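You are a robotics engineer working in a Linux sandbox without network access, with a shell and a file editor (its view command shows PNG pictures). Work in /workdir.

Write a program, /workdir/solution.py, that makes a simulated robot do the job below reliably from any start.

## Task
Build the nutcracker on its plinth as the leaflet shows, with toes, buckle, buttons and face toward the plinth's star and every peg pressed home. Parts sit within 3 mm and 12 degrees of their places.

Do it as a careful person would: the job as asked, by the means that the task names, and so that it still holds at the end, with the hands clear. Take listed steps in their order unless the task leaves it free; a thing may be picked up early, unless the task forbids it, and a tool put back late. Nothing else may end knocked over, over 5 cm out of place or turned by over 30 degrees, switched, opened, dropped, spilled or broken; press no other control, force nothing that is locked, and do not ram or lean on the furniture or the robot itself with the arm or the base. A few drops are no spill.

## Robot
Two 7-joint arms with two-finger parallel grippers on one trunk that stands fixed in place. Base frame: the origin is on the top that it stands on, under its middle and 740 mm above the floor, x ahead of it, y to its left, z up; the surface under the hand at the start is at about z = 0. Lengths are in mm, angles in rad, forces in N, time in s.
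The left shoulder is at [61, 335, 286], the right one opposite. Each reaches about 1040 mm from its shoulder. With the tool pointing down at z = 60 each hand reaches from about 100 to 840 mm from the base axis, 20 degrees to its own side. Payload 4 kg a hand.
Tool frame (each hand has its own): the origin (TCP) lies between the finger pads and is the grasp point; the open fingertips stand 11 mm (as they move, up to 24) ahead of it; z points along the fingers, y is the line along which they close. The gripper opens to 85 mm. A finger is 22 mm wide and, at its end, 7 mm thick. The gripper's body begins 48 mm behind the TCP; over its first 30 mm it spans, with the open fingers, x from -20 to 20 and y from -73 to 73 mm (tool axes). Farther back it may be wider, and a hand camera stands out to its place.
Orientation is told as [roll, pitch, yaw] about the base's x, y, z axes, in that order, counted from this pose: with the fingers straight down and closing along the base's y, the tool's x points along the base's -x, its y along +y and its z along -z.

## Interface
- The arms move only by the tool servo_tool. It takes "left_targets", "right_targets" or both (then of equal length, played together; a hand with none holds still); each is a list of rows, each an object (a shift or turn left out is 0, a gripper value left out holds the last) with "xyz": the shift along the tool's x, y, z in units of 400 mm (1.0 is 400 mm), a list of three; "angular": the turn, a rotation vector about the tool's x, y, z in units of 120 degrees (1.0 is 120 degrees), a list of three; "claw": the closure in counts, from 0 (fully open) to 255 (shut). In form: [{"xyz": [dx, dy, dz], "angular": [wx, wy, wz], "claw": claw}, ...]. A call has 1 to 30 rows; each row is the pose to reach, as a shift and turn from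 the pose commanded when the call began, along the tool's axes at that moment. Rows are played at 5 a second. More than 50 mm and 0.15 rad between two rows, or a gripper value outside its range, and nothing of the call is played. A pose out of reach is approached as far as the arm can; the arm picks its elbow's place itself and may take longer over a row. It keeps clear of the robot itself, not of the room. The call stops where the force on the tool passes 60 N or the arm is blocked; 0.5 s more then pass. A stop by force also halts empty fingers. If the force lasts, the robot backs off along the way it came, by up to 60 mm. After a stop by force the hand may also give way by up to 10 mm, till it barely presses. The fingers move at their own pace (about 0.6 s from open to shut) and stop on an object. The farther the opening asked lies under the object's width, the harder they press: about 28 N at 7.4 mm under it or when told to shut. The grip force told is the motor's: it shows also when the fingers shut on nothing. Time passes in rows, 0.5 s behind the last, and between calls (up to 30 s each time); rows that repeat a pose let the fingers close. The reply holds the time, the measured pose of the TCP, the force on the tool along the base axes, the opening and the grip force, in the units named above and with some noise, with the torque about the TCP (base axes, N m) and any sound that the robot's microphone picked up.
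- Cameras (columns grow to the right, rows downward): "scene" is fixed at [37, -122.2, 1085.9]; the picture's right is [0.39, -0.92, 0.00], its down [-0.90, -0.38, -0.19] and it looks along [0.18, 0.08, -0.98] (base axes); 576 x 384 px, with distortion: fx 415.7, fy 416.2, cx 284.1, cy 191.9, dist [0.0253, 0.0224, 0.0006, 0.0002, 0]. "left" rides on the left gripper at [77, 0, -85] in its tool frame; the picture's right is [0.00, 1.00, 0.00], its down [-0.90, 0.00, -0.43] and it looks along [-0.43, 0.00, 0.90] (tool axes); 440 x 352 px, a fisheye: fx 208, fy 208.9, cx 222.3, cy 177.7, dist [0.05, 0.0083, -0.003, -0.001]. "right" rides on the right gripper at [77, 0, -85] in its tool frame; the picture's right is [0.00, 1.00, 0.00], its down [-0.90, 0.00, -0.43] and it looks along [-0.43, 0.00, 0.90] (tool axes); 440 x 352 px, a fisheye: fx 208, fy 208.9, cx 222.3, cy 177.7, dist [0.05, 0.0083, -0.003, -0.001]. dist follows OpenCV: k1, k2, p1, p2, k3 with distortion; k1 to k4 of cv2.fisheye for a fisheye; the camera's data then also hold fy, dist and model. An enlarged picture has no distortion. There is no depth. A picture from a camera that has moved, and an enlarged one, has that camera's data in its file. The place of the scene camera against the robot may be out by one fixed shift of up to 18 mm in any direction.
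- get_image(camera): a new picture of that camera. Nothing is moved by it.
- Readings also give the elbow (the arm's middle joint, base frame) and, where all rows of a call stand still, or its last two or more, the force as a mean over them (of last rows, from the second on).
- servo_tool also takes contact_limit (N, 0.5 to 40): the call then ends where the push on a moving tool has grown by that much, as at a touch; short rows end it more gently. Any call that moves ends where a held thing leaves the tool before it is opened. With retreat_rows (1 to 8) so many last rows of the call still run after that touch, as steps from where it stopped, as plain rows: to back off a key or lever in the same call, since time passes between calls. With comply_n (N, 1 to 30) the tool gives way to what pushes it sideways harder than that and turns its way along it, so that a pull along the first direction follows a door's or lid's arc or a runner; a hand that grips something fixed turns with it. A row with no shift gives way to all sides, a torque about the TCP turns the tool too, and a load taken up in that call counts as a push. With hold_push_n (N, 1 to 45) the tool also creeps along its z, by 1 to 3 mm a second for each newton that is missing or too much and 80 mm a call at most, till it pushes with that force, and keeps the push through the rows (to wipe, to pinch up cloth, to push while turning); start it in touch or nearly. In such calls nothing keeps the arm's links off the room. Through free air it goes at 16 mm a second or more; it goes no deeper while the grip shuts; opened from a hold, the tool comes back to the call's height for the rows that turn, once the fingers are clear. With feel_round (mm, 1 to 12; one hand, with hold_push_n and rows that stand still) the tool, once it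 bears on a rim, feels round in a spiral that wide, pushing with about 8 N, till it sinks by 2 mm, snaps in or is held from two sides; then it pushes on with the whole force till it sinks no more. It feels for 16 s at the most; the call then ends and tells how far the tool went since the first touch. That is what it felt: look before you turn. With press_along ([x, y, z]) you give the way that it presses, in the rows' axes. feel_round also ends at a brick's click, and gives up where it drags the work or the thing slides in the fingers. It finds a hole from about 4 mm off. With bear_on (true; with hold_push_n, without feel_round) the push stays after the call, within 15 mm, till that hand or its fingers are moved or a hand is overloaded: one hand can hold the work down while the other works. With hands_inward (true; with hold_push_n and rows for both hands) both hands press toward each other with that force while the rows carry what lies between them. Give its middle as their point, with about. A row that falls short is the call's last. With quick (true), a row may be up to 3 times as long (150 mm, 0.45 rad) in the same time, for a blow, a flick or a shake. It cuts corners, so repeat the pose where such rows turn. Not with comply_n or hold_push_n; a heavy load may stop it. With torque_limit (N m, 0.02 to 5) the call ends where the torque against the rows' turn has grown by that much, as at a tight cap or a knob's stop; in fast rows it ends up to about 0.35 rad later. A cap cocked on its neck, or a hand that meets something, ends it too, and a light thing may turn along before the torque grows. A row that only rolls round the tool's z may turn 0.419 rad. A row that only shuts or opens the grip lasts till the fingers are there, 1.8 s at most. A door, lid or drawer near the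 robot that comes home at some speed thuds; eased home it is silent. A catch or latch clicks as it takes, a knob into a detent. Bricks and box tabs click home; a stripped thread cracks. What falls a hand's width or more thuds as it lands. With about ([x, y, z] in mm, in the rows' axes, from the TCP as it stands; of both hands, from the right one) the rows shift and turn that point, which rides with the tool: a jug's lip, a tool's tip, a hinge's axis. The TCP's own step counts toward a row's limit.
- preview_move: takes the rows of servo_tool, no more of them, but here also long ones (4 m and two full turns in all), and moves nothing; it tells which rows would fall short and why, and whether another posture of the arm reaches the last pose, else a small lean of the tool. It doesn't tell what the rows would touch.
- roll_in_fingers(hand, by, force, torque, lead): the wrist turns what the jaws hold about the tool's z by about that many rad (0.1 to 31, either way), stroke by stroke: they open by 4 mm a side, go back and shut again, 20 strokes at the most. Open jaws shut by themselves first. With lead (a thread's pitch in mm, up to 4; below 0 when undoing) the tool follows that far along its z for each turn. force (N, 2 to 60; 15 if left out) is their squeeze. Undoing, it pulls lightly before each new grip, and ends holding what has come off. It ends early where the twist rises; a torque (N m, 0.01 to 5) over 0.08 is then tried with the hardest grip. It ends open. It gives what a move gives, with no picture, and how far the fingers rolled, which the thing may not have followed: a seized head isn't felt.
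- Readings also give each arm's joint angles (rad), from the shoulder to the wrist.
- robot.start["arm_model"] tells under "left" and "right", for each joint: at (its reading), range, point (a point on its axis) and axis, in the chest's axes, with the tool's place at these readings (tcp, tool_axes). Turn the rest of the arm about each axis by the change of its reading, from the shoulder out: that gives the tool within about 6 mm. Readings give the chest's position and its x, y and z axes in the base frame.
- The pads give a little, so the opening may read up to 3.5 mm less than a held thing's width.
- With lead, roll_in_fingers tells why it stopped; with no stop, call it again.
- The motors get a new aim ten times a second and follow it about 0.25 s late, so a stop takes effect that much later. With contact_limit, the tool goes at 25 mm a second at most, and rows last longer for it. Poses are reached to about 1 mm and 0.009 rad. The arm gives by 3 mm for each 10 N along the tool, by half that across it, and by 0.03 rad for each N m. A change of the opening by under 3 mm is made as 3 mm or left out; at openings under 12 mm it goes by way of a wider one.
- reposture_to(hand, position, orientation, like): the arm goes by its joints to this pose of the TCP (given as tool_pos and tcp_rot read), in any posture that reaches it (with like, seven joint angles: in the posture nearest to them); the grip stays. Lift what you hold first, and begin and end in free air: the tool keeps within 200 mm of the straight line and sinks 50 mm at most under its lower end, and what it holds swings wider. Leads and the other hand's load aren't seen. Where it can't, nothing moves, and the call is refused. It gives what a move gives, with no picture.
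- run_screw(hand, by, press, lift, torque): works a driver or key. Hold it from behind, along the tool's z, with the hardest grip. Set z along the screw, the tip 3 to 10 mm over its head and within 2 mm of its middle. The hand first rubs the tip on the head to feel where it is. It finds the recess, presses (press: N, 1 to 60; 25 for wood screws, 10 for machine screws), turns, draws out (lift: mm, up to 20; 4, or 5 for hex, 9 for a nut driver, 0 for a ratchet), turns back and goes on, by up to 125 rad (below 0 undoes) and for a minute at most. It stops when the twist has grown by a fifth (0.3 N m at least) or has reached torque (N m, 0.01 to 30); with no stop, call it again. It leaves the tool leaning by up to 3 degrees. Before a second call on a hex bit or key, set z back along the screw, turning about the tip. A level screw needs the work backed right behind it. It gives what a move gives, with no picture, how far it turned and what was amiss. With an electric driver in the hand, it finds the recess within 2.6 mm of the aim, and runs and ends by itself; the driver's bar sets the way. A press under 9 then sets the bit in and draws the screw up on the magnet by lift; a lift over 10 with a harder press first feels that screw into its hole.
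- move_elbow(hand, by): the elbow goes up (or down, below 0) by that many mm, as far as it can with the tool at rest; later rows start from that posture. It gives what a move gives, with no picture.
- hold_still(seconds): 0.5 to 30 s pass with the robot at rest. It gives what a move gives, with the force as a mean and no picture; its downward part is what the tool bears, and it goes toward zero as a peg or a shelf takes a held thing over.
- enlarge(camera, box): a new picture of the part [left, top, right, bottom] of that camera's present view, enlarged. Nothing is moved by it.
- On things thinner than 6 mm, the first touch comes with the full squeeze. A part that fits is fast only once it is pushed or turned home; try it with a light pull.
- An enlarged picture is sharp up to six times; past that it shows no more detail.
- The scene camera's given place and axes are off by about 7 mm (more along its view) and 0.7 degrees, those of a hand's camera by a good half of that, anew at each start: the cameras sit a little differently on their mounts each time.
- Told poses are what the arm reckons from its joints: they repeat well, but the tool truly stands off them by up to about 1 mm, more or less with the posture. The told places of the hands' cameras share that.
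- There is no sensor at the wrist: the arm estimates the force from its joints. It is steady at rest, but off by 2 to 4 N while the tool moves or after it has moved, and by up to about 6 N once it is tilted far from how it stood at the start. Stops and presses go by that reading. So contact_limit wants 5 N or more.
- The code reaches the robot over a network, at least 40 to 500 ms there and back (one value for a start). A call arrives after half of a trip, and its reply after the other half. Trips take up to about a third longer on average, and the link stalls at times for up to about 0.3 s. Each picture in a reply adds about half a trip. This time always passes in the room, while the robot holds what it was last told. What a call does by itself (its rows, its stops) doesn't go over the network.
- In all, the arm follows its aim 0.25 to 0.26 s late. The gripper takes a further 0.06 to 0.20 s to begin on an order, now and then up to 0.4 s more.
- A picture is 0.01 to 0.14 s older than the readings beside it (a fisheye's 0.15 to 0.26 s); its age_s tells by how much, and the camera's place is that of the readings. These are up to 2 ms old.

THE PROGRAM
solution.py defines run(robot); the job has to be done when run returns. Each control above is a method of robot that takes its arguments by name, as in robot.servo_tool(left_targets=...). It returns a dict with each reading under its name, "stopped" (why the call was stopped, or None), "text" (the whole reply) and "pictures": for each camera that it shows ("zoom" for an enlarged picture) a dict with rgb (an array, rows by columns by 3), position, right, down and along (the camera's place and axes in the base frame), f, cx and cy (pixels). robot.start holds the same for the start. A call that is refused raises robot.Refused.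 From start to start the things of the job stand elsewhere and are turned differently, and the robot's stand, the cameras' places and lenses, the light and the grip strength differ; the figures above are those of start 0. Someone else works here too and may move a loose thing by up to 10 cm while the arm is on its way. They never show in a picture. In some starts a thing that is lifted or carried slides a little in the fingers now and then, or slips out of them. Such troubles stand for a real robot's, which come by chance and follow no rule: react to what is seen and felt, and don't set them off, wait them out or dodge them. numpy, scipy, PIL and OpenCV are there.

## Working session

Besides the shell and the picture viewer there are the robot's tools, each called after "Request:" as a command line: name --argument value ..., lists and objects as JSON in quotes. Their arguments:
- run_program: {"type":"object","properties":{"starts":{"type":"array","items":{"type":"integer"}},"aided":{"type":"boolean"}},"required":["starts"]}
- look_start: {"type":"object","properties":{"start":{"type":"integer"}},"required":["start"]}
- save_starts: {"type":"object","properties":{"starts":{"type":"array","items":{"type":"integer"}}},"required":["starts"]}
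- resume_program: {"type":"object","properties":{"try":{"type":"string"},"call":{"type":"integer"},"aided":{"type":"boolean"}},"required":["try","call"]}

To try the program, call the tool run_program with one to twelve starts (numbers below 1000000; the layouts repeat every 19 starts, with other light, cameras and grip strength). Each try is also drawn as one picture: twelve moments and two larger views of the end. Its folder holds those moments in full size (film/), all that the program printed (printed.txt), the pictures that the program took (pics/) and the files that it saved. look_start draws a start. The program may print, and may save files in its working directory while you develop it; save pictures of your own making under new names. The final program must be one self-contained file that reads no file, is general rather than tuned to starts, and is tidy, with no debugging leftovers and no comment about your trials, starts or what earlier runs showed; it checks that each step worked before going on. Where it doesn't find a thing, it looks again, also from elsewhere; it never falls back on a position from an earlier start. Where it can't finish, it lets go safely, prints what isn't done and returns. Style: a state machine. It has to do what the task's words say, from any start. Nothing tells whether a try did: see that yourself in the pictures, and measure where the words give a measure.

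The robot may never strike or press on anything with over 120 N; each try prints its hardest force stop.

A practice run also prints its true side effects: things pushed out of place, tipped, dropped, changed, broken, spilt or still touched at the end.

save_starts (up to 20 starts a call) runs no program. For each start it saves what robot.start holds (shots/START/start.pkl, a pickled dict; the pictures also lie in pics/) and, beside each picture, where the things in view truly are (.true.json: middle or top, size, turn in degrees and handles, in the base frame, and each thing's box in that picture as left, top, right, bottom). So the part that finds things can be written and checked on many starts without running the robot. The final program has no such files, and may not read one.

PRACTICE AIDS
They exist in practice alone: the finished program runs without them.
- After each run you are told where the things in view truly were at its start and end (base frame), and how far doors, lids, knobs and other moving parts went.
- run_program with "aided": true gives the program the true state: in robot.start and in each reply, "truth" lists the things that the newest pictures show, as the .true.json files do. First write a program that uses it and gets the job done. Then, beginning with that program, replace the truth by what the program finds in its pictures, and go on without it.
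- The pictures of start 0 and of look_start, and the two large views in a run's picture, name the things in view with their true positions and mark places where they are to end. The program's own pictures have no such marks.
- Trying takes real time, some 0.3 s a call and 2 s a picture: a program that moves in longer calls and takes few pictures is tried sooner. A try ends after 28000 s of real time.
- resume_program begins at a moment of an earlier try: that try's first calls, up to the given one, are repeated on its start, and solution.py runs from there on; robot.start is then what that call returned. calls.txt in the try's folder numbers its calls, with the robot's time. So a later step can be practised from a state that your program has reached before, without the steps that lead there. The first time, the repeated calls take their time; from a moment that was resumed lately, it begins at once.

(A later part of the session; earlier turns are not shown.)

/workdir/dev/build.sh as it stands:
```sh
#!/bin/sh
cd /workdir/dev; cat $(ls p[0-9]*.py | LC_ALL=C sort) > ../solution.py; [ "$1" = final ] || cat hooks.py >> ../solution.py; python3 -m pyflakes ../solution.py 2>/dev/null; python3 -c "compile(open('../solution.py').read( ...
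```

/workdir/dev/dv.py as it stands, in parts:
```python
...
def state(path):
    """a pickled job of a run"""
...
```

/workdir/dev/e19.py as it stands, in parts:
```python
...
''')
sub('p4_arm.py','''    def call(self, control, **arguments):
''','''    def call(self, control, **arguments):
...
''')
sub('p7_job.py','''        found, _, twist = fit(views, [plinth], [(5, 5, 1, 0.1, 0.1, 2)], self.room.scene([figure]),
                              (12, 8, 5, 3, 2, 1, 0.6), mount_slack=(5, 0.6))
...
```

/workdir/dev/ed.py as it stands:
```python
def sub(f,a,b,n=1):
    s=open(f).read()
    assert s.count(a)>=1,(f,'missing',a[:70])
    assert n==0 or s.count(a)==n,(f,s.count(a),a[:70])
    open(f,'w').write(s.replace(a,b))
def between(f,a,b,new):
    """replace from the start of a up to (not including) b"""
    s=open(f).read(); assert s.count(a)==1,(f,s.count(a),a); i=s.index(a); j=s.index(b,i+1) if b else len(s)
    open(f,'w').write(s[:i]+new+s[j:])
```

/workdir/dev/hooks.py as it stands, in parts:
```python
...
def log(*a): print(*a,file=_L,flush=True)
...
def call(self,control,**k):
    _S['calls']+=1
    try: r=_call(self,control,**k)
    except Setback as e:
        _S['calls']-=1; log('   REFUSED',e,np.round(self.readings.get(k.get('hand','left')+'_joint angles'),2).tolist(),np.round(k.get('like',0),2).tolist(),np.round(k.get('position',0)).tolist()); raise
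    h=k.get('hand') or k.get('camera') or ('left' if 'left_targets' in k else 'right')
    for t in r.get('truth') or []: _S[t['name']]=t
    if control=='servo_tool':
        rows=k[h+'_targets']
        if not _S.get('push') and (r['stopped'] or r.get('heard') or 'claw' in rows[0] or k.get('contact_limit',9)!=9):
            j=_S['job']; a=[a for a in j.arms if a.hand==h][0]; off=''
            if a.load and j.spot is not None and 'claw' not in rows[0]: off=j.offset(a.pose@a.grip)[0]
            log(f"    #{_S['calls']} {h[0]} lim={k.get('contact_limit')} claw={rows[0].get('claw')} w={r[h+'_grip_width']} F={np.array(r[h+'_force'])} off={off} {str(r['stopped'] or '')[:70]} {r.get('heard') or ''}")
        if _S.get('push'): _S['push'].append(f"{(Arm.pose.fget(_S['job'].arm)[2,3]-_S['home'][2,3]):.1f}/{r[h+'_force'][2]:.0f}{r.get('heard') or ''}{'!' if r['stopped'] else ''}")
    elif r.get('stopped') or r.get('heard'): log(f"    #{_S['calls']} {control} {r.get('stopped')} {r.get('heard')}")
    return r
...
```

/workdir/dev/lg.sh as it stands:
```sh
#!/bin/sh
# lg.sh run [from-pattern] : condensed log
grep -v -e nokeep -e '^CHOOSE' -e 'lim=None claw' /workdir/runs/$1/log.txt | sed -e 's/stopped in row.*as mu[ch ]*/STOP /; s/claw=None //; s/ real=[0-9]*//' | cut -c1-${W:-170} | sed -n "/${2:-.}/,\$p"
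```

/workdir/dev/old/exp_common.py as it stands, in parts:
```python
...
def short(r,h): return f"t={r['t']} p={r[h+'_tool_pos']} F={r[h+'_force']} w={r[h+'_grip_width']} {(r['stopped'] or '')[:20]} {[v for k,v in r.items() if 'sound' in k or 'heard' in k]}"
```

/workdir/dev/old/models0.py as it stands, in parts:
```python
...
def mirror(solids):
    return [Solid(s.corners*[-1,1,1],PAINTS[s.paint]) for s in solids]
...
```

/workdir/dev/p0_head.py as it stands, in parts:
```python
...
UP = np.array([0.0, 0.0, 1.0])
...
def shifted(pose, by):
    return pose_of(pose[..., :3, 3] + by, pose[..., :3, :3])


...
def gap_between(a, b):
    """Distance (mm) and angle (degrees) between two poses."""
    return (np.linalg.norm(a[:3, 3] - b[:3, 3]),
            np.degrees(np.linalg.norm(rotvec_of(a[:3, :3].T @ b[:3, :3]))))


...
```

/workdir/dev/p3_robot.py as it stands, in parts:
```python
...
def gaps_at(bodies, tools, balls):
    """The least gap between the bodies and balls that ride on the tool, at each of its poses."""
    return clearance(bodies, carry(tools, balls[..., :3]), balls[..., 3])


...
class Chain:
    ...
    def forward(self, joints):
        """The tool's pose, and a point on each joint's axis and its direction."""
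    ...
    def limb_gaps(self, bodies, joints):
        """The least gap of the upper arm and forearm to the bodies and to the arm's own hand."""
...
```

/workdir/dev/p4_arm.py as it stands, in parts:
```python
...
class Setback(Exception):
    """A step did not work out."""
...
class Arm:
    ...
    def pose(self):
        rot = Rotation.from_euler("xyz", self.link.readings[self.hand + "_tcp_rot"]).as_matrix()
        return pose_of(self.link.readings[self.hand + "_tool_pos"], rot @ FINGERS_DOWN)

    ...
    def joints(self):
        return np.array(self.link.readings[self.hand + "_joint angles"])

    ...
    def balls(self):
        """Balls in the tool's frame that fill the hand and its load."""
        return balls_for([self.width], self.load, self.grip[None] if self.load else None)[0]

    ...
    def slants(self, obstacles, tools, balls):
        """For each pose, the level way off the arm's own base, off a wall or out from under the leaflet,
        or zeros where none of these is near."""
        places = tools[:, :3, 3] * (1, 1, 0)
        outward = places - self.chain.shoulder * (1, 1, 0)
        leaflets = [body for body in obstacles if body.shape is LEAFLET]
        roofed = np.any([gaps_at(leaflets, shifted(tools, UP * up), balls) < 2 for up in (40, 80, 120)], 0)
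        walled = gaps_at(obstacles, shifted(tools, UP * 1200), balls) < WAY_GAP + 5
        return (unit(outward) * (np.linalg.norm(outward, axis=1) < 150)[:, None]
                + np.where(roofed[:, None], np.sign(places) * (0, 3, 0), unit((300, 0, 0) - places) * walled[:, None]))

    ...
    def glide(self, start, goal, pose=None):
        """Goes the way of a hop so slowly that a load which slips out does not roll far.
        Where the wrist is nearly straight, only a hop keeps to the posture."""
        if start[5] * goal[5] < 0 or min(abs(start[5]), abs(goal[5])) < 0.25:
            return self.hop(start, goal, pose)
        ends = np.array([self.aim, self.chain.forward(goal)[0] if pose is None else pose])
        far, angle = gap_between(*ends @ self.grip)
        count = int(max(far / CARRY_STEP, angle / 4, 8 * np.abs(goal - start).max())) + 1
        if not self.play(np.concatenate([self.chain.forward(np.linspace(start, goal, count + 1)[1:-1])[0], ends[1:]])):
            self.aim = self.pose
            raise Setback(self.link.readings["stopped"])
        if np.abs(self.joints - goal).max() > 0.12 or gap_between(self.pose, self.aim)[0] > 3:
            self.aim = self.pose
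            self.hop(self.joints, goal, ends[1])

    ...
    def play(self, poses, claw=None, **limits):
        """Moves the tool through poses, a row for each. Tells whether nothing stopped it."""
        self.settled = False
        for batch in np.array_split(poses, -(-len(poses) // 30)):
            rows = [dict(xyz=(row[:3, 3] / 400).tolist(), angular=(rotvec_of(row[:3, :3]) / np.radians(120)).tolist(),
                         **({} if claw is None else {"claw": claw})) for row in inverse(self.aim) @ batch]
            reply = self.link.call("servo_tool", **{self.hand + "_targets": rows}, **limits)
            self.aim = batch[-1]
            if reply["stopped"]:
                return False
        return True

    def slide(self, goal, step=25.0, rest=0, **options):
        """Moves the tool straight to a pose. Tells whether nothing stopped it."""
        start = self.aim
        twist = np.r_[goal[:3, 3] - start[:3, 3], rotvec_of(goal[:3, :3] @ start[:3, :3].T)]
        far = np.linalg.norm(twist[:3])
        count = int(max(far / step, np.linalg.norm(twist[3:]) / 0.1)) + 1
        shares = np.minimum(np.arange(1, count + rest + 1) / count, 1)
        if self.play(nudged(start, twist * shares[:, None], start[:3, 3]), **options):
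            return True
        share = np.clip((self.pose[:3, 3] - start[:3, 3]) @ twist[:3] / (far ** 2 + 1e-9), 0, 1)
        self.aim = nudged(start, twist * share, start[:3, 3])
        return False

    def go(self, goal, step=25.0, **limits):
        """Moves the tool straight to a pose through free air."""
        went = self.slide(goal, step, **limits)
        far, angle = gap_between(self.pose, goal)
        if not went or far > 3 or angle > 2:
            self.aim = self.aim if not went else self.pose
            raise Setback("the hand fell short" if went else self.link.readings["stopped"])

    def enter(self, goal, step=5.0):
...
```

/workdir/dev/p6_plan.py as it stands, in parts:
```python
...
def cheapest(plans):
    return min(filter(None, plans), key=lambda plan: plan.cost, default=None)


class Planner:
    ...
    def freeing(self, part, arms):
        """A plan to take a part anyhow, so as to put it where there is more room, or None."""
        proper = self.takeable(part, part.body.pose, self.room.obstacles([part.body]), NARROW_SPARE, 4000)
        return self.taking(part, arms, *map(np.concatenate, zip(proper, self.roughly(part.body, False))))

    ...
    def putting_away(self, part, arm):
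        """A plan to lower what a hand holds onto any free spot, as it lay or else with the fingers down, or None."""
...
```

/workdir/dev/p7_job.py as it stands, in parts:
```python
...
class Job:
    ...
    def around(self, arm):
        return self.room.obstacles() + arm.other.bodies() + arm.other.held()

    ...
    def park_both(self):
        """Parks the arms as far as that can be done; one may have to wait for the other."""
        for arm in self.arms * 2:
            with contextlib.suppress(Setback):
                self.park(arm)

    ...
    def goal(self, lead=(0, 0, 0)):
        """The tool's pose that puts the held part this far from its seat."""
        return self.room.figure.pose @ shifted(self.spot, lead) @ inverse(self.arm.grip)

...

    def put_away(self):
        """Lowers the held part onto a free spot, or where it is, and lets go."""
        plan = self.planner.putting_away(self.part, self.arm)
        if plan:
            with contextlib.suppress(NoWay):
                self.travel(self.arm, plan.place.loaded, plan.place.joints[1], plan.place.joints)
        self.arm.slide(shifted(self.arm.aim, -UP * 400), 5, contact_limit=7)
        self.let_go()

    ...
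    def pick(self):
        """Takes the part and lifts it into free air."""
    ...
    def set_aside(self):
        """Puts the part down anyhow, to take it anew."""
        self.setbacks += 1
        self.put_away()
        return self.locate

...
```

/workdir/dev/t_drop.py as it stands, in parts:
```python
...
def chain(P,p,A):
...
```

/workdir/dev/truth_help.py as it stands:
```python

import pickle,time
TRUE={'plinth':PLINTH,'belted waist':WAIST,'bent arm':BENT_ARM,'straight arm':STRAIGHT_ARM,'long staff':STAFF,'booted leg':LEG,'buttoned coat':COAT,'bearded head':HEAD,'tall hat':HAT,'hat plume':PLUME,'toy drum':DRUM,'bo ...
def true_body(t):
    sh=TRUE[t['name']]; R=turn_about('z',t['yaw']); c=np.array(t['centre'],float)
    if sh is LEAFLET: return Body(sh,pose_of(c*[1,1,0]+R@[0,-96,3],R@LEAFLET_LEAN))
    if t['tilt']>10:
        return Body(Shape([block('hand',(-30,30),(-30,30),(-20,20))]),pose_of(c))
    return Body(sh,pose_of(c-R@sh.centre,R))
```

View /workdir/runs/035_start75/film.png

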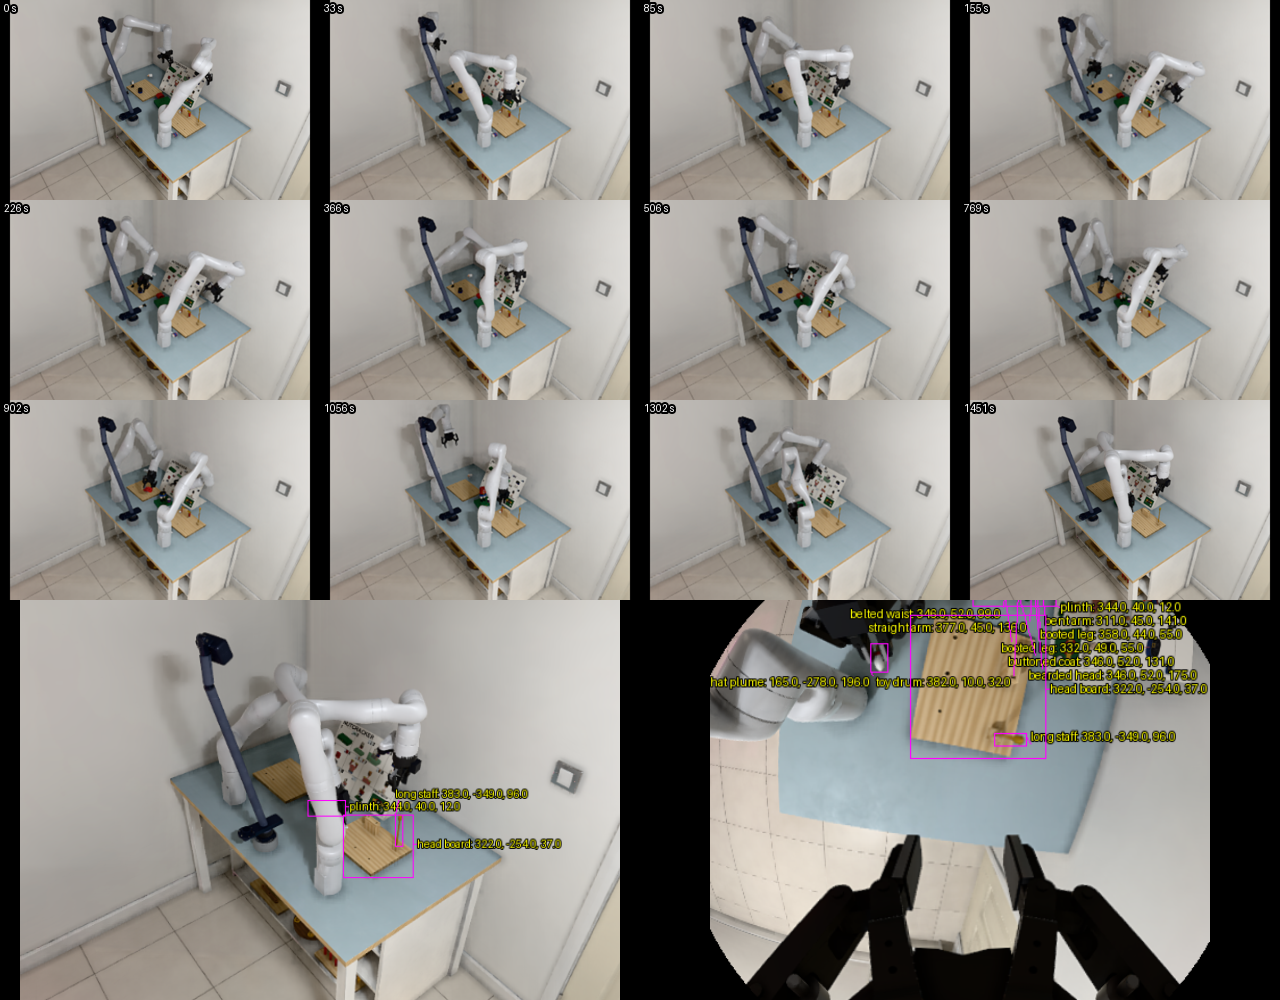

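```bash
cd /workdir/dev; cat > t_75.py <<'E'
from dv import *
job=state('035_start75/state798_choose.pkl'); a=job.arm
print(a.hand,'aim',a.aim[:3,3],'pose',a.pose[:3,3],gap_between(a.aim,a.pose)); print(job.link.readings['text'][:700])
print('other',a.other.pose[:3,3],a.other.joints)
for k,b in enumerate(job.around(a)):
    gs=[gaps_at([b],shifted(a.pose,UP*u)[None],a.balls())[0] for u in (-180,-100,0,50,100,200,300)]
    if min(gs)<40: print(k,b.centre,np.round(gs))
print('limbs',a.chain.limb_gaps(job.around(a),a.joints[None]))
job=state('035_start75/state781_pick.pkl')
print('other at pick',job.arms[1].pose[:3,3],job.arms[1].joints, 'left',job.arms[0].pose[:3,3])
print('parked',job.arms[1].parked[0][:3,3],job.arms[1].parked[1])
E
python3 t_75.py; cat p6_plan.py
```

```text
left aim [ 161.97 -268.34  344.71] pose [ 162.1 -267.9  218.9] (np.float64(125.81377970934503), np.float64(0.2564651306082279))
t: 1432.1
left_tool_pos: [162.1, -267.9, 218.9]
left_tcp_rot: [0.002, -0.351, -1.306]
left_force: [3.3, -0.4, 1.3]
left_wrist_torque: [0.16, 0.49, -0.06]
left_grip_width: 14.8
left_gripper_force: 29.6
left_joint angles: [0.941, 0.702, -0.859, 1.454, -2.372, -0.946, -0.663]
left_elbow: [224.0, 118.0, 610.0]
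left hand out of reach, approached as far as the arm can: row 1 (row 1: the arm would meet the other arm; short by 11.0 mm and 0.0 rad)
right_tool_pos: [277.7, -418.5, 420.2]
right_tcp_rot: [0.127, 0.101, -1.349]
right_force: [0.7, 0.6, -2.9]
right_wrist_torque: [-0.16, -0.03, 0.23]
right_grip_width: 48.4
right_gripper_force: 0.1
right_joint angles: [-0.555, -0.211, 0.038, 1.691, -0.155, 1
other [ 277.7 -418.5  420.2] [-0.56 -0.21  0.04  1.69 -0.15  1.65  2.37]
0 [327.5  25.  -20. ] [ 6. 60. 60. 60. 60. 60. 60.]
3 [  60.1 -330.1  172.5] [12. 12.  3.  3. 15. 60. 60.]
7 [ 321.36 -253.97   36.5 ] [30. 60. 60. 60. 60. 60. 60.]
14 [  19.88 -311.48  491.75] [60. 45. 23. 23. 25. 31. 42.]
limbs [24.92]
other at pick [ 159.6 -226.9  126.7] [ 1.16  0.48 -0.03  2.26  0.21  1.06 -0.17] left [391.4 134.2 301.7]
parked [ 277.67 -418.84  420.5 ] [-0.61 -0.21  0.    1.69 -0.16  1.65  2.38]


# ---------------------------------------------------------------- grasps

WIDE_SPARE, NARROW_SPARE = 13.0, 9.0    # how much wider than a part the hand opens
RAKE_LENGTH = 22.0                      # how far a part is drawn out of a narrow place
PASSING_HEIGHT = 170.0                  # where one hand gives a part to the other
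PASSING_BACK = 50.0                     # how far the hands keep back from it before and after
PEG_WIDTH = 8.0                         # a part pinched by its peg alone is apt to spring away
GRASP = np.dtype([("tool", float, (4, 4)), ("width", float), ("back", float), ("cost", float), ("aside", float),
                  ("family", int), ("rough", bool)])


def pad_holds(points, normals, trim, step):
    """Where the pads can hold a skin that is given in the tool's axes, with its small trimmings apart:
    the TCP's place, the width between the pads, how poor a hold it is, and the middle of the touch."""
    x, y, z = np.float32(points[np.abs(normals[:, 1]) > 0.4].T)
    slant_x, facing, slant_z = normals[np.abs(normals[:, 1]) > 0.4].T
    across, tip = (np.float32(a.reshape(-1, 1)) for a in np.meshgrid(
        np.arange(x.min() // 3 - 2, x.max() / 3 + 3) * 3, np.arange(z.min() + 4, z.max() + 24, step)))
    inside = np.minimum(11 - np.abs(x - across), 18.75 - np.abs(z - tip + 18.75))
    some = (inside > 1).sum(1) > 8
    across, tip, inside = across[some], tip[some], inside[some]
    trimmed = (np.abs(trim[:, 0] - across) < 12) & (np.abs(trim[:, 2] - tip + 18.75) < 20)
    sides, costs = [], 0
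    for side in (1, -1):
        face = np.where(inside > -1.5, side * y, -99).max(1)
        touch = np.float32((inside > 0.8) & (side * y > face[:, None] - 0.6) & (side * facing > 0.93))
        count, *sums = (touch @ np.c_[np.ones(len(x)), x, z, x * x + z * z, slant_x, slant_z]).T
        middle = np.transpose(sums[:2]) / (count[:, None] + 1e-9)
        spread = np.sqrt(np.maximum(sums[2] / (count + 1e-9) - np.sum(middle ** 2, 1), 0.01))
        proud = np.where(trimmed, side * trim[:, 1], -99).max(1, initial=-99) - face
        shallow = np.maximum(4 - np.sum(touch * inside, 1) / (count + 1e-9), 0)
        slope = np.maximum(np.hypot(*sums[3:]) / (count + 1e-9) - 0.06, 0)
        costs = costs + np.where(count > 2, 3.5 / (spread + 0.7) + 0.25 * np.maximum(proud - 1, 0) + 0.25 * shallow
                                 + (slope / 0.035) ** 2, np.inf)
        sides.append((face, middle, spread))
    (front, front_middle, front_spread), (rear, rear_middle, rear_spread) = sides
    costs[np.linalg.norm(front_middle - rear_middle, axis=1) > 1 + 0.4 * np.minimum(front_spread, rear_spread)] = np.inf
    costs += np.linalg.norm(front_middle - np.c_[across, tip - 16], axis=1) / 40
    widths = np.clip(front + rear, 0, 85)
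    middles = np.c_[front_middle[:, 0], (front - rear) / 2, front_middle[:, 1]]
    return np.c_[across, middles[:, 1], tip[:, 0] - fingertip(widths)], widths, costs, middles


@functools.lru_cache(None)
def pad_skin(shape):
    """Points and normals of a shape without its trimmings, and the trimmings' corners."""
    large = [solid for solid in shape.solids if solid.volume > 300 or solid.paint == PAINT["wood"]]
    trim = [solid.corners for solid in shape.solids if solid not in large]
    return *Shape(large).skin(1500)[:2], np.concatenate(trim + [np.zeros((0, 3))])


@functools.lru_cache(None)
def grasps_across(shape, way):
    """Tool poses in a shape's frame at which the hand holds it, closing level at this angle to its y axis."""
    (points, normals, trim), found = pad_skin(shape), []
    for tilt in range(-135, 136, 15):
        rot = turn_about("z", way) @ turn_about("y", tilt) @ FINGERS_DOWN
        places, widths, costs, middles = pad_holds(points @ rot, normals @ rot, trim @ rot, min(2.5, shape.radius / 15))
        costs += (np.linalg.norm((middles @ rot.T)[:, :2], axis=1) / 20) ** 2
        fine = (costs < 5) & (widths < 85 - WIDE_SPARE) & ((widths > PEG_WIDTH + 1) | (shape is STAFF))
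        if fine.any():
            grasps = np.zeros(fine.sum(), GRASP)
            grasps["tool"], grasps["width"] = pose_of(places[fine] @ rot.T, rot), widths[fine]
            x, _, z = (points @ rot).T
            nearest = np.where(np.abs(x - places[fine, :1]) < 16, z, np.inf).min(1)
            grasps["back"] = places[fine, 2] + fingertip(widths[fine]) + 12 - nearest
            grasps["cost"], grasps["family"] = costs[fine], tilt
            behind = balls_for(widths[fine])[:, hand_balls(0)[:, 3] > 7]
            found.append(grasps[gaps_at([Body(shape, np.eye(4))], grasps["tool"], behind) > 1])
    return np.concatenate(found + [np.zeros(0, GRASP)])


def grasps_for(part, rot):
    """The grasps on a part in this rotation at which the fingers close about level."""
    ways = np.arange(0, 180, 30 if part.symmetric else 15)
    if abs(rot[2, 2]) < 0.95:
        level = round(np.degrees(np.arctan2(rot[2, 1], rot[2, 0]))) % 180
        ways = np.unique(np.append(level + np.array([-20, 0, 20]), [] if part.symmetric else [0, 90]))
    found = []
    for way, flip in itertools.product(ways[np.abs((rot @ turn_about("z", ways))[:, 2, 1]) < 0.6], (0, 180)):
        grasps = grasps_across(part.shape, 0 if part.symmetric else way).copy()
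        grasps["tool"] = (pose_of(rot=turn_about("z", way * part.symmetric)) @ grasps["tool"]
                          @ pose_of(rot=turn_about("z", flip)))
        grasps["family"] += 1000 * len(found) + 500
        camera_aside = np.linalg.norm((grasps["tool"] @ CAMERA_MOUNT)[:, :2, 3], axis=1)
        grasps["cost"] += np.maximum(50 - camera_aside, 0) / 40
        found.append(grasps[leaning(pose_of(rot=rot) @ grasps["tool"]) < 1.5])
    return np.concatenate(found)


def rough_grasps(body, raking=False):
    """Grasps from above at any yaw, round whatever of a lying part comes between the pads, best where that
    does not widen toward their rims. For raking, the hand is wider and its first finger close behind the part."""
    points, found = carry(body.pose, body.shape.skin(700)[0]), []
    middle, radius = np.append(points[:, :2].mean(0), points[:, 2].min() + 3), body.shape.radius
    for yaw, lean in itertools.product(range(0, 360, 15), (0, -20, 20, -40, 40, -60, 60)):
        rot = turn_about("z", yaw) @ turn_about("y", lean) @ FINGERS_DOWN
        x, y, z = ((points - middle) @ rot).T
        for across in np.arange(-radius - 8, radius + 8, 3) if raking else np.arange(-4, 5) * radius / 8:
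            tip = (11 * abs(rot[2, 0]) - across * rot[2, 0]) / rot[2, 2]
            inside = np.minimum(11 - np.abs(x - across), tip - z)
            near, covered = y[inside > -1.5], y[inside > 2]
            if len(covered) > (8 if raking else 30):
                width = min(np.ptp(near) + 12 * raking, 85)
                place = middle + rot @ (across, near.min() + width / 2 + 2.5 * raking, tip - fingertip(width))
                taper = (covered.min() - near.min()) / 3 if raking else np.ptp(near) - np.ptp(covered)
                cost = 2 + abs(across) / radius * (2 if raking else 8) + width / 15 + 2 * taper
                tool = inverse(body.pose) @ pose_of(place, rot)
                found.append((tool, width, tip + 12 - z.min(), cost, 0, -len(found), True))
    return np.array(found, GRASP)


def grasp_held(arm):
    """The grasp in which an arm holds its load, as a list of one."""
    x, _, z = carry(arm.grip, pad_skin(arm.load)[0]).T
    back = fingertip(arm.width) + 12 - z[np.abs(x) < 16].min(initial=0)
    return np.array([(inverse(arm.grip), arm.held_width, back, 0, 0, 0, False)], GRASP)


def leaning(tools):
    """What it costs to work with the fingers so far from straight down."""
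    return (degrees_between(tools[..., :3, 2], -UP) / 70) ** 2


def close_costs(obstacles, poses, grasps, spare, rise=0.0, lenience=0.0):
    """What the tightness costs at these grasps on parts at these poses: shut, rising, opened and backing off."""
    tools = poses @ grasps["tool"]
    gaps = np.where(leaning(tools) < 2.5, FAR, 0.0)
    stops = [(0, 0, up) for up in np.arange(0, rise + 1, 14)] + [(spare, share, 0) for share in (0, 0.35, 0.7, 1)]
    for wider, share, up in stops:
        k = np.nonzero(gaps > 1.5)[0]
        if len(k):
            there = shifted(backed(tools[k], grasps["back"][k] * share), UP * up)
            gaps[k] = np.minimum(gaps[k], gaps_at(obstacles, there, balls_for(grasps["width"][k] + wider)) + lenience)
    return tightness(gaps) + leaning(tools)


def tip_costs(obstacles, poses, grasps, spare):
    """The same, quickly, from the fingertips' corners alone."""
    tools, corners = poses @ grasps["tool"], np.ones((len(grasps), 4, 4))
    corners[..., 0], corners[..., 3] = (-10.5, -10.5, 10.5, 10.5), 0.6
    corners[..., 1] = (grasps["width"][:, None] + spare + 13) / 2 * (-1, 1, -1, 1)
    corners[..., 2] = fingertip(grasps["width"][:, None]) - 0.5
    return tightness(gaps_at(obstacles, tools, corners)) + leaning(tools)


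def best_of_families(costs, families, count):
    """The numbers of the cheapest member of each family, for so many families."""
    order = np.argsort(costs)[:np.isfinite(costs).sum()]
    return order[np.sort(np.unique(families[order], return_index=True)[1])][:count]


Way = collections.namedtuple("Way", "inner loaded empty joints cost")


def ways_to(arm, obstacles, shape, poses, grasps, spare, leads=0.0, lenience=0.0, like=None):
    """The arm's ways to grasps on parts at these poses: the tool's pose there and where it is
    in free air with the part and without it, the postures at all three, and the cost."""
    inner = poses @ grasps["tool"]
    loaded, loaded_gaps = arm.climb(obstacles, shifted(inner, leads),
                                    balls_for(grasps["width"], shape, inverse(grasps["tool"])))
    empty, empty_gaps = arm.climb(obstacles, backed(inner, grasps["back"] + 10), balls_for(grasps["width"] + spare))
    joints, costs = arm.postures(obstacles, inner, loaded, empty, like=like)
    costs += np.maximum(-inner[:, 1, 3] * arm.mirror[1], 0) / 150
    return Way(inner, loaded, empty, joints, costs + tightness(np.minimum(loaded_gaps, empty_gaps) + lenience) / 3)


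def laid(shape, rot):
    """The pose in which a shape, so turned, touches the ground with its centre over the origin."""
    return pose_of(-rot @ shape.centre * (1, 1, 0) - UP * (shape.corners @ rot[2]).min(), rot)


def toppling_to(shape, rot):
    """Poses on the ground, rolled about the shape's axis, from which it falls into this rotation."""
    rolls = [[laid(shape, rot @ turn_about("z", way * roll)) for roll in (0, 15, 30, 45, 55)] for way in (-1, 1)]
    middle = shape.skin(200)[0].mean(0)
    return [poses[3] for poses in rolls if np.diff(carry(np.array(poses), middle)[:, 2]).min() > 0.5]


Goal = collections.namedtuple("Goal", "pose lead cost seat next_grasp", defaults=(None, None))
Plan = collections.namedtuple("Plan", "cost arm grasp spare goal pick place")


def cheapest(plans):
    return min(filter(None, plans), key=lambda plan: plan.cost, default=None)


class Planner:
    """Chooses the hand, the grasp and the goal for a part, the idle arm taken to be parked."""

    def __init__(self, room):
        self.room, self.random, self.rests = room, np.random.default_rng(2), []
        self.tried, self.laid = [], []      # the grasps by which the part was taken, the sides up that it was laid with

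    def staleness(self, arm, tools):
        """What it costs to take the part about as it has been tried before."""
        return sum(6.0 * ((np.linalg.norm(tools[:, :3, 3] - tool[:3, 3], axis=1) < 20)
                          & (np.abs(np.sum(tools[:, :3, 1:3] * tool[:3, 1:3], 1)).min(1) > 0.95))
                   for user, tool in self.tried if user is arm)

    def hopeful(self, costs, count):
        """The numbers of so many cheap candidates, with some chance for dearer ones."""
        return np.argsort(costs + self.random.random(len(costs)) * 2.5)[:min(count, np.isfinite(costs).sum())]

    def takeable(self, part, pose, obstacles, spare, count):
        """Grasps for which there is room on a part at a pose, and their costs.
        Where room is short, the hand may stand to one side of a part that lies."""
        grasps = grasps_for(part, pose[:3, :3])
        if spare < WIDE_SPARE and abs(pose[2, 2]) < 0.95:
            grasps = np.tile(grasps, 3)
            grasps["aside"] = np.repeat((0, -4, 4), len(grasps) // 3)
            grasps["tool"] = shifted(grasps["tool"], grasps["tool"][:, :3, 1] * grasps["aside"][:, None])
            grasps["cost"] += np.abs(grasps["aside"]) / 4
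        grasps = grasps[self.hopeful(grasps["cost"] + tip_costs(obstacles, pose, grasps, spare), count)]
        costs = grasps["cost"] + close_costs(obstacles, pose, grasps, spare)
        return grasps[np.isfinite(costs)], costs[np.isfinite(costs)]

    def seats(self, part):
        """The goals on the figure. A leg leaves to its lying fellow the seat whose outer side that one shows."""
        figure = self.room.figure.pose
        shown = sum(other.body.pose[2, 0] for other in self.room.parts
                    if other is not part and other.seats is part.seats and other.body)
        return [Goal(figure @ pose_of(seat, turn_about("z", spin)), figure[:3, :3] @ part.leads[0],
                     3.0 * (shown * seat[0] > 6), seat)
                for seat in part.seats for spin in (range(0, 360, 15) if part.symmetric else [0])]

    def free_spots(self, part, count):
        """Level places apart from each other, with room to lay a part down and take it again."""
        room, obstacles = self.room, self.room.obstacles([part.body, self.room.table])
        spots = grid_over((170, 520), (-540, 540), 15).reshape(-1, 3)
        spots[:, 2] = room.top_under(spots)
        rim = spots[:, None] + ways_up(np.arange(0, 360, 30), [0])[0] * (min(part.shape.radius, 45) + 18)
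        things = [body for body in obstacles if body not in room.boards]
        merits = (clearance(obstacles, rim + UP * (FAR + 10), 0) + np.minimum(clearance(things, spots[:, None], 0), FAR)
                  + np.minimum(clearance(things, rim, 0), 25) * 3 - 10 * np.ptp(room.top_under(rim), axis=1)
                  - np.linalg.norm(np.abs(spots) - (350, 170, 0), axis=1) / 10 + self.random.random(len(spots)) * 8)
        chosen = []
        while len(chosen) < count and merits.max() > 60:
            chosen.append(spots[merits.argmax()])
            merits[np.linalg.norm(spots - chosen[-1], axis=1) < 90] = 0
        return chosen

    def onward(self, part, arm, poses, grasps):
        """What it costs an arm to reach the seat at these poses, holding the part by these grasps."""
        around = self.room.obstacles([part.body]) + arm.other.bodies(arm.other.parked[1])
        return ways_to(arm, around, part.shape, poses, grasps, NARROW_SPARE, self.seats(part)[0].lead).cost

    def resting_places(self, part, arms):
        """Poses to lay a part down in so that it can be taken for its seat from where it comes to rest."""
        room, seats, goals = self.room, self.seats(part)[::4 if part.symmetric else 1], []
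        obstacles, spots = room.obstacles([part.body]), self.free_spots(part, 5)
        turns = [rot for rot in [part.body.pose[:3, :3], *np.split(resting_turns(part.shape), 18)[0]]
                 if abs(rot[2, 2]) < 0.45 or (part.shape is WAIST and rot[2, 2] > 0.99)]
        for rot in turns[:2 if part.symmetric else None]:
            lying = laid(part.shape, rot)
            grasps, costs = self.takeable(part, shifted(lying, (300, 0, 0)), [room.table], WIDE_SPARE, 600)
            onward = np.array([costs + close_costs(obstacles, seat.pose, grasps, NARROW_SPARE, seat.lead[2])
                               for seat in seats]).ravel()
            families = np.tile(grasps["family"], len(seats))
            k, g = np.divmod(best_of_families(onward, families, 12), max(len(grasps), 1))
            if not len(g):
                continue
            seated = np.array([seat.pose for seat in seats])[k]
            onward = onward[k * len(grasps) + g] + [self.onward(part, arm, seated, grasps[g]) for arm in arms]
            releases = [(pose, 2 + 2 * (pose is not lying) + 3 * sum(up @ pose[2, :3] > 0.95 for up in self.laid))
                        for pose in (lying, *toppling_to(part.shape, rot))]
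            for spot in spots:
                places = pose_of(spot, turn_about("z", np.arange(0, 360, 30)))
                tools = (places[:, None] @ lying @ grasps["tool"][g]).reshape(-1, 4, 4)
                taking = np.array([arm.postures(obstacles, tools)[1] for arm in arms]) + tightness(
                    gaps_at(obstacles, tools, hand_balls(50)[hand_balls(50)[:, 3] > 7]) - 5)
                costs = (onward[:, None] + taking.reshape(len(arms), len(places), -1)).min((0, 2))
                goals += [Goal(place @ pose, UP * 12, cost + extra)
                          for pose, extra in releases for place, cost in zip(places, costs) if np.isfinite(cost)]
        return goals

    def choose(self, part, arm, goals, grasps, costs, spare=None):
        """The cheapest plan for an arm to bring a part to a goal by one of these grasps, or None.
        Without a spare opening, the part is in the hand already."""
        costs = costs + (self.staleness(arm, part.body.pose @ grasps["tool"]) if spare else 0)
        grasps, costs = grasps[np.isfinite(costs)], costs[np.isfinite(costs)]
        if not len(grasps) or not goals:
            return None
        obstacles, lenience = self.room.obstacles([part.body]), 0.0 if spare else 2.0
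        around, pick = obstacles + arm.other.bodies(arm.other.parked[1]), None
        poses, leads, extras = (np.array(column) for column in list(zip(*goals))[:3])

        def picks(chosen, like=None):
            return ways_to(arm, around, part.shape, part.body.pose, grasps[chosen], spare, like=like)

        hopes = costs
        if spare:
            firsts = best_of_families(costs, grasps["family"], len(grasps))
            by_family = dict(zip(grasps["family"][firsts], np.minimum(picks(firsts).cost, 10)))
            hopes = costs + [by_family[family] for family in grasps["family"]]
        g, k = (index.ravel() for index in np.indices((len(grasps), len(goals))))
        tilts = np.einsum("kd,gd->gk", poses[:, 2, :3], grasps["tool"][:, :3, 2]).ravel()
        pairs = self.hopeful(hopes[g] + extras[k] + 1.5 * tilts + 20 * np.maximum(tilts - 0.3, 0), 9000)
        g, k = g[pairs], k[pairs]
        hopes = hopes[g] + extras[k] + arm.chain.reach_costs(poses[k] @ grasps["tool"][g])
        pairs = self.hopeful(hopes, 4000)
        g, k = g[pairs], k[pairs]
        close = close_costs(obstacles, poses[k], grasps[g], NARROW_SPARE, leads[0, 2], lenience)
        pairs = best_of_families(hopes[pairs] + close, grasps["family"][g] * len(goals) + k, 200)
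        if not len(pairs):
            return None
        g, k = g[pairs], k[pairs]
        place = ways_to(arm, around, part.shape, poses[k], grasps[g], NARROW_SPARE, leads[k], lenience,
                        like=None if spare else arm.joints)
        costs = costs[g] + extras[k] + close[pairs] + place.cost
        if spare:
            pick = picks(g, like=place.joints[:, 1])
            costs += pick.cost + (WIDE_SPARE - spare) / 5
        n = costs.argmin()
        pick, place = (way and Way(*(column[n] for column in way)) for way in (pick, place))
        return Plan(costs[n], arm, grasps[g[n]], spare, goals[k[n]], pick, place) if np.isfinite(costs[n]) else None

    def best_to(self, part, arms, goals, enough):
        """The cheapest plan to bring a part to a goal; the hand opens narrowly unless a wide one is cheap enough."""
        holding, plan = [arm for arm in arms if arm.load], None
        if holding:
            return self.choose(part, holding[0], goals, grasp_held(holding[0]), np.zeros(1))
        for spare in WIDE_SPARE, NARROW_SPARE:
            if not plan or plan.cost >= enough:
                grasps, costs = self.takeable(part, part.body.pose, self.room.obstacles([part.body]), spare, 4000)
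                plan = cheapest([plan] + [self.choose(part, arm, goals, grasps, costs, spare) for arm in arms])
        return plan

    def plan(self, part, arms):
        """Straight to the seat if that is easy, else by way of laying the part down or passing it on, or None."""
        plan, self.rests = self.best_to(part, arms, self.seats(part), 8), self.rests if part.held else []
        if not plan or plan.cost >= 10:
            self.rests = self.rests or self.resting_places(part, arms)
            plan = cheapest([plan, self.best_to(part, arms, self.rests, 14)])
        if not plan or plan.cost >= 20:
            self.rests = []
            plan = cheapest([plan] + [self.passing(part, arm) for arm in arms if not arm.other.load])
        return plan

    def passing(self, part, giver):
        """A plan for an arm to hold a part out to the other, which can take it straight to its seat, or None."""
        taker, seat, obstacles = giver.other, self.seats(part)[0].pose, self.room.obstacles([part.body])
        firsts, costs = ((grasp_held(giver), np.zeros(1)) if part.held
                         else self.takeable(part, part.body.pose, obstacles, WIDE_SPARE, 800))
        seconds, onward = self.takeable(part, seat, obstacles, NARROW_SPARE, 800)
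        spots, some, plans = self.free_spots(part, 4), self.hopeful(onward / 2, 100), []
        if not (len(firsts) and len(some) and spots):
            return None
        seconds, onward = seconds[some], onward[some] + self.onward(part, taker, seat, seconds[some])
        balls = balls_for(firsts["width"] + NARROW_SPARE)
        gaps = np.array([gaps_at([Body(hand_shape(round(grasp["width"] + WIDE_SPARE)), grasp["tool"])],
                                 firsts["tool"], balls) for grasp in seconds])
        pairs = costs + onward[:, None] + tightness(gaps - 3)
        for s, f in zip(*np.divmod(self.hopeful(pairs.ravel(), 5), len(firsts))):
            poses = pose_of(self.random.choice(spots, 600) + UP * PASSING_HEIGHT,
                            Rotation.from_quat(self.random.normal(size=(600, 4))).as_matrix())
            given, taken = poses @ firsts["tool"][f], poses @ seconds["tool"][s]
            extras = (8 + onward[s] + taker.postures(obstacles, taken)[1] + leaning(taken)
                      + 2 * (taken - given)[:, 1, 2] * taker.mirror[1])
            goals = [Goal(poses[k], UP, extras[k], next_grasp=seconds[s]) for k in self.hopeful(extras, 150)]
            plans.append(self.choose(part, giver, goals, firsts[[f]], costs[[f]], None if part.held else WIDE_SPARE))
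        return cheapest(plans)

    def taking_over(self, part, taker, grasp):
        """A plan for an arm to put its hand round a part that the other holds out, or None."""
        grasps, way_in = np.array([grasp]), (part.body.pose @ grasp["tool"])[:3, 2]
        grasps["back"] += PASSING_BACK
        way = ways_to(taker, self.room.obstacles() + taker.other.bodies(), part.shape, part.body.pose, grasps,
                      WIDE_SPARE, -way_in * (grasps["back"] + PASSING_BACK))
        pick = Way(*(column[0] for column in way))
        return Plan(pick.cost, taker, grasp, WIDE_SPARE, None, pick, None) if np.isfinite(pick.cost) else None

    def taking(self, part, arms, grasps, costs):
        """The cheapest plan that only puts a hand round the part, or None."""
        here = [Goal(part.body.pose, UP, 0.0)]
        return cheapest([self.choose(part, arm, here, grasps, costs, NARROW_SPARE) for arm in arms])

    def roughly(self, body, raking):
        """Rough grasps for which there is room, and their costs."""
        grasps = rough_grasps(body, raking)
        grasps = grasps[grasps["width"] < 85 - NARROW_SPARE]
        costs = grasps["cost"] + close_costs(self.room.obstacles([body]), body.pose, grasps, NARROW_SPARE)
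        return grasps[np.isfinite(costs)], costs[np.isfinite(costs)]

    def freeing(self, part, arms):
        """A plan to take a part anyhow, so as to put it where there is more room, or None."""
        proper = self.takeable(part, part.body.pose, self.room.obstacles([part.body]), NARROW_SPARE, 4000)
        return self.taking(part, arms, *map(np.concatenate, zip(proper, self.roughly(part.body, False))))

    def raking(self, part, arms):
        """A plan to rake a part toward more room, along the tool's y axis, or None."""
        body, obstacles = part.body, self.room.obstacles([part.body])
        grasps, costs = self.roughly(body, True)
        if not len(grasps):
            return None
        raked = shifted(body.pose, RAKE_LENGTH * (body.pose @ grasps["tool"])[:, :3, 1])
        points = carry(raked, body.shape.skin(40)[0])
        rims = [thing for thing in obstacles
                if carry(thing.pose, thing.shape.corners)[:, 2].max() > points[..., 2].min() + 5]
        cramped = np.maximum(35 - clearance(rims, points[:, :, None], 0), 0).mean(1) / 1.5
        return self.taking(part, arms, grasps, costs + cramped + close_costs(obstacles, raked, grasps, NARROW_SPARE))

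    def putting_away(self, part, arm):
        """A plan to lower what a hand holds onto any free spot, as it lay or else with the fingers down, or None."""
        balls, spots, goals = arm.balls(), self.free_spots(part, 8), []
        for cost, rot in ((0.0, (part.body.pose @ inverse(arm.grip))[:3, :3]), (4.0, FINGERS_DOWN)):
            height = 3 - (balls[:, :3] @ rot[2] - balls[:, 3]).min()
            goals += [Goal(pose_of(spot + UP * height, spin @ rot) @ arm.grip, UP, cost)
                      for spot in spots for spin in turn_about("z", np.arange(0, 360, 30))]
        return self.choose(part, arm, goals, grasp_held(arm), np.zeros(1))

    def pressing(self, part, arm, opening):
        """The cost of putting an arm's fingertips on a part's crown, the tool's pose there,
        that in free air above, and the postures at both."""
        leans = turn_about("y", [0] if part.crown_peg else [0, -15, 15]) @ FINGERS_DOWN
        turns = (turn_about("z", np.arange(0, 360, 15))[:, None] @ leans).reshape(-1, 3, 3)
        tips = turns @ (0, 3.5 if part.shape in (PLUME, STAFF) else 0, fingertip(part.crown_peg))
        inner = pose_of(carry(part.body.pose, part.crown) - tips, turns)
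        obstacles, balls = self.room.obstacles([part.body]), balls_for(np.full(len(inner), opening))
        around = obstacles + arm.other.bodies(arm.other.parked[1])
        outer, gaps = arm.climb(around + [part.body], shifted(inner, UP * 15), balls)
        joints, costs = arm.postures(around, inner, outer)
        costs += (tightness(np.minimum(gaps, gaps_at(obstacles, shifted(inner, -UP * 6), balls) + 3))
                  + 60 * leaning(inner) + 0.15 * np.abs(joints[:, 1] - arm.joints).sum(1)
                  + part.crown_peg * (turns[:, :, 1] @ self.room.figure.pose[:3, 0]) ** 2)
        best = costs.argmin()
        return costs[best], inner[best], outer[best], joints[best]
```

```bash
cd /workdir/dev; mkdir -p bak4; cp p*.py bak4/; cat > e20.py <<'E'
from ed import *
sub('p4_arm.py','''        """For each pose, the level way off the arm's own base, off a wall or out from under the leaflet,
        or zeros where none of these is near."""
        places = tools[:, :3, 3] * (1, 1, 0)
        outward = places - self.chain.shoulder * (1, 1, 0)
''','''        """For each pose, the level way off an arm's base, off a wall or out from under the leaflet,
        or zeros where none of these is near."""
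        places = tools[:, :3, 3] * (1, 1, 0)
        outward = places - np.where(places[:, 1:2] * self.mirror[1] > 0, self.chain.shoulder,
                                    self.other.chain.shoulder) * (1, 1, 0)
''')
sub('p4_arm.py','''        """Moves the tool through poses, a row for each. Tells whether nothing stopped it."""
''','''        """Moves the tool through poses, a row for each. Tells whether it was neither stopped nor fell short."""
''')
sub('p4_arm.py','''            self.aim = batch[-1]
            if reply["stopped"]:
                return False
        return True
''','''            if reply["stopped"] or "out of reach" in reply["text"]:
                self.aim = self.pose
                return False
            self.aim = batch[-1]
        return True
''')
sub('p4_arm.py','''        if not self.play(np.concatenate([self.chain.forward(np.linspace(start, goal, count + 1)[1:-1])[0], ends[1:]])):
            self.aim = self.pose
            raise Setback(self.link.readings["stopped"])
''','''        self.play(np.concatenate([self.chain.forward(np.linspace(start, goal, count + 1)[1:-1])[0], ends[1:]]))
        if self.link.readings["stopped"]:
            raise Setback(self.link.readings["stopped"])
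''')
sub('p4_arm.py','''        """Moves the tool straight to a pose. Tells whether nothing stopped it."""''','''        """Moves the tool straight to a pose. Tells whether it was neither stopped nor fell short."""''')
sub('p4_arm.py','''        if not went or far > 3 or angle > 2:
            self.aim = self.aim if not went else self.pose
            raise Setback("the hand fell short" if went else self.link.readings["stopped"])
''','''        if self.link.readings["stopped"] or far > 3 or angle > 2:
            self.aim = self.pose if went else self.aim
            raise Setback(self.link.readings["stopped"] or "the hand fell short")
''')
sub('p7_job.py','''    def put_away(self):
        """Lowers the held part onto a free spot, or where it is, and lets go."""
        plan = self.planner.putting_away(self.part, self.arm)
        if plan:
            with contextlib.suppress(NoWay):
''','''    def put_away(self, borne=NoWay):
        """Lowers the held part onto a free spot, or after such a setback on the way where it is, and lets go."""
        plan = self.planner.putting_away(self.part, self.arm)
        if plan:
            with contextlib.suppress(borne):
''')
sub('p7_job.py','''                    self.put_away()
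        self.park_both()''','''                    self.put_away(Setback)
        self.park_both()''')
E
python3 e20.py; grep -h -o "out of reach[^\\]*" /workdir/runs/03[35]_*/log.txt | head; cat > t_75.py <<'E'
from dv import *
job=state('035_start75/state781_pick.pkl'); part=job.part
for r in range(3):
    t=time.time(); plan=job.planner.plan(part,job.arms)
    if not plan or plan.cost-plan.goal.cost>14: print('plan',plan and plan.cost); plan=cheapest([plan,job.planner.freeing(part,job.arms)])
    a=plan.arm; print(a.hand,plan.cost,plan.pick.inner[:3,3],plan.pick.loaded[:3,3],plan.pick.empty[:3,3],time.time()-t)
E
python3 t_75.py; W=200 ./lg.sh 035_start75 | sed -n 1,12p
```

```text
left 22.03246648884206 [ 162.77 -273.01   29.74] [ 211.72 -245.8   134.74] [ 181.78 -236.98  119.52] 7.305422782897949
left 22.03246648884206 [ 162.77 -273.01   29.74] [ 211.72 -245.8   134.74] [ 181.78 -236.98  119.52] 7.413496255874634
left 22.1846878788892 [ 162.77 -273.01   29.74] [ 211.72 -245.8   134.74] [ 181.78 -236.98  119.52] 7.765501976013184
SURVEY  #0 t=0
   mount [ 0.1 -2.4 -6. ] [343.4  39.6  -0.1]
   mount [ 2.8 -4.9  8.7] [343.6  39.4   0.1]
TAKE_STOCK  #57 t=89
   [ -50.  705. -615.  665.] figure [343.6  39.4   0.1] [array([324.9, 299.8,   7.5]), array([ 321.5, -254.1,   36.4])]
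   first leg [150.6 356.1  10.3] tilt 89; second leg [259.8 394.7  45.5] tilt 0; drum [ 167.7 -325.5   15.1] tilt 89; waist [275.1 290.9  27.7] tilt 1; coat [374.3 125.1  20.9] tilt 90; straight arm [
LOCATE first leg #73 t=119
   pin o004 1293.0 [150.7 356.7  10. ] tilt 90 first 0.77/2.2 best[0] 0.77/2.2
PICK first leg #84 t=166
   plan l c=14.4 g=3.2 w=33+13.0 as=0 at=[21.4 -4.1  1.7] lean 30/30 [215.7 -87.3  11.1]
   follow o005 first 0.69/2.2 best[0] 0.69/2.2 moved [0.3 2.5]
INSPECT first leg #93 t=197
```

```bash
cd /workdir/dev; cat > e21.py <<'E'
from ed import *
sub('p4_arm.py','''        if np.abs(self.joints - goal).max() > 0.12 or gap_between(self.pose, self.aim)[0] > 3:
''','''        if np.abs(self.joints - goal).max() > 0.12 or gap_between(self.pose, ends[1])[0] > 3:
''')
sub('hooks.py','''    if control=='servo_tool':
        rows=''','''    if 'out of reach' in r['text']: log(f"    #{_S['calls']} SHORT",[l for l in r['text'].splitlines() if 'out of reach' in l][0][:260],len(k.get(h+'_targets',[])),r['stopped'])
    if control=='servo_tool':
        rows=''')
E
python3 e21.py; ./build.sh; python3 -c "import ast;ast.parse(open('/workdir/solution.py').read())"; cat build.sh; sed -n '/def glide/,/def travel/p;/def play/,/def enter/p' p4_arm.py
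```

```text
2692 ../solution.py
#!/bin/sh
cd /workdir/dev; cat $(ls p[0-9]*.py | LC_ALL=C sort) > ../solution.py; [ "$1" = final ] || cat hooks.py >> ../solution.py; python3 -m pyflakes ../solution.py 2>/dev/null; python3 -c "compile(open('../solution.py').read(),'s','exec')"; wc -l ../solution.py
    def glide(self, start, goal, pose=None):
        """Goes the way of a hop so slowly that a load which slips out does not roll far.
        Where the wrist is nearly straight, only a hop keeps to the posture."""
        if start[5] * goal[5] < 0 or min(abs(start[5]), abs(goal[5])) < 0.25:
            return self.hop(start, goal, pose)
        ends = np.array([self.aim, self.chain.forward(goal)[0] if pose is None else pose])
        far, angle = gap_between(*ends @ self.grip)
        count = int(max(far / CARRY_STEP, angle / 4, 8 * np.abs(goal - start).max())) + 1
        self.play(np.concatenate([self.chain.forward(np.linspace(start, goal, count + 1)[1:-1])[0], ends[1:]]))
        if self.link.readings["stopped"]:
            raise Setback(self.link.readings["stopped"])
        if np.abs(self.joints - goal).max() > 0.12 or gap_between(self.pose, ends[1])[0] > 3:
            self.aim = self.pose
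            self.hop(self.joints, goal, ends[1])

    def travel(self, obstacles, pose, joints):
    def play(self, poses, claw=None, **limits):
        """Moves the tool through poses, a row for each. Tells whether it was neither stopped nor fell short."""
        self.settled = False
        for batch in np.array_split(poses, -(-len(poses) // 30)):
            rows = [dict(xyz=(row[:3, 3] / 400).tolist(), angular=(rotvec_of(row[:3, :3]) / np.radians(120)).tolist(),
                         **({} if claw is None else {"claw": claw})) for row in inverse(self.aim) @ batch]
            reply = self.link.call("servo_tool", **{self.hand + "_targets": rows}, **limits)
            if reply["stopped"] or "out of reach" in reply["text"]:
                self.aim = self.pose
                return False
            self.aim = batch[-1]
        return True

    def slide(self, goal, step=25.0, rest=0, **options):
        """Moves the tool straight to a pose. Tells whether it was neither stopped nor fell short."""
        start = self.aim
        twist = np.r_[goal[:3, 3] - start[:3, 3], rotvec_of(goal[:3, :3] @ start[:3, :3].T)]
        far = np.linalg.norm(twist[:3])
        count = int(max(far / step, np.linalg.norm(twist[3:]) / 0.1)) + 1
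        shares = np.minimum(np.arange(1, count + rest + 1) / count, 1)
        if self.play(nudged(start, twist * shares[:, None], start[:3, 3]), **options):
            return True
        share = np.clip((self.pose[:3, 3] - start[:3, 3]) @ twist[:3] / (far ** 2 + 1e-9), 0, 1)
        self.aim = nudged(start, twist * share, start[:3, 3])
        return False

    def go(self, goal, step=25.0, **limits):
        """Moves the tool straight to a pose through free air."""
        went = self.slide(goal, step, **limits)
        far, angle = gap_between(self.pose, goal)
        if self.link.readings["stopped"] or far > 3 or angle > 2:
            self.aim = self.pose if went else self.aim
            raise Setback(self.link.readings["stopped"] or "the hand fell short")

    def enter(self, goal, step=5.0):
```

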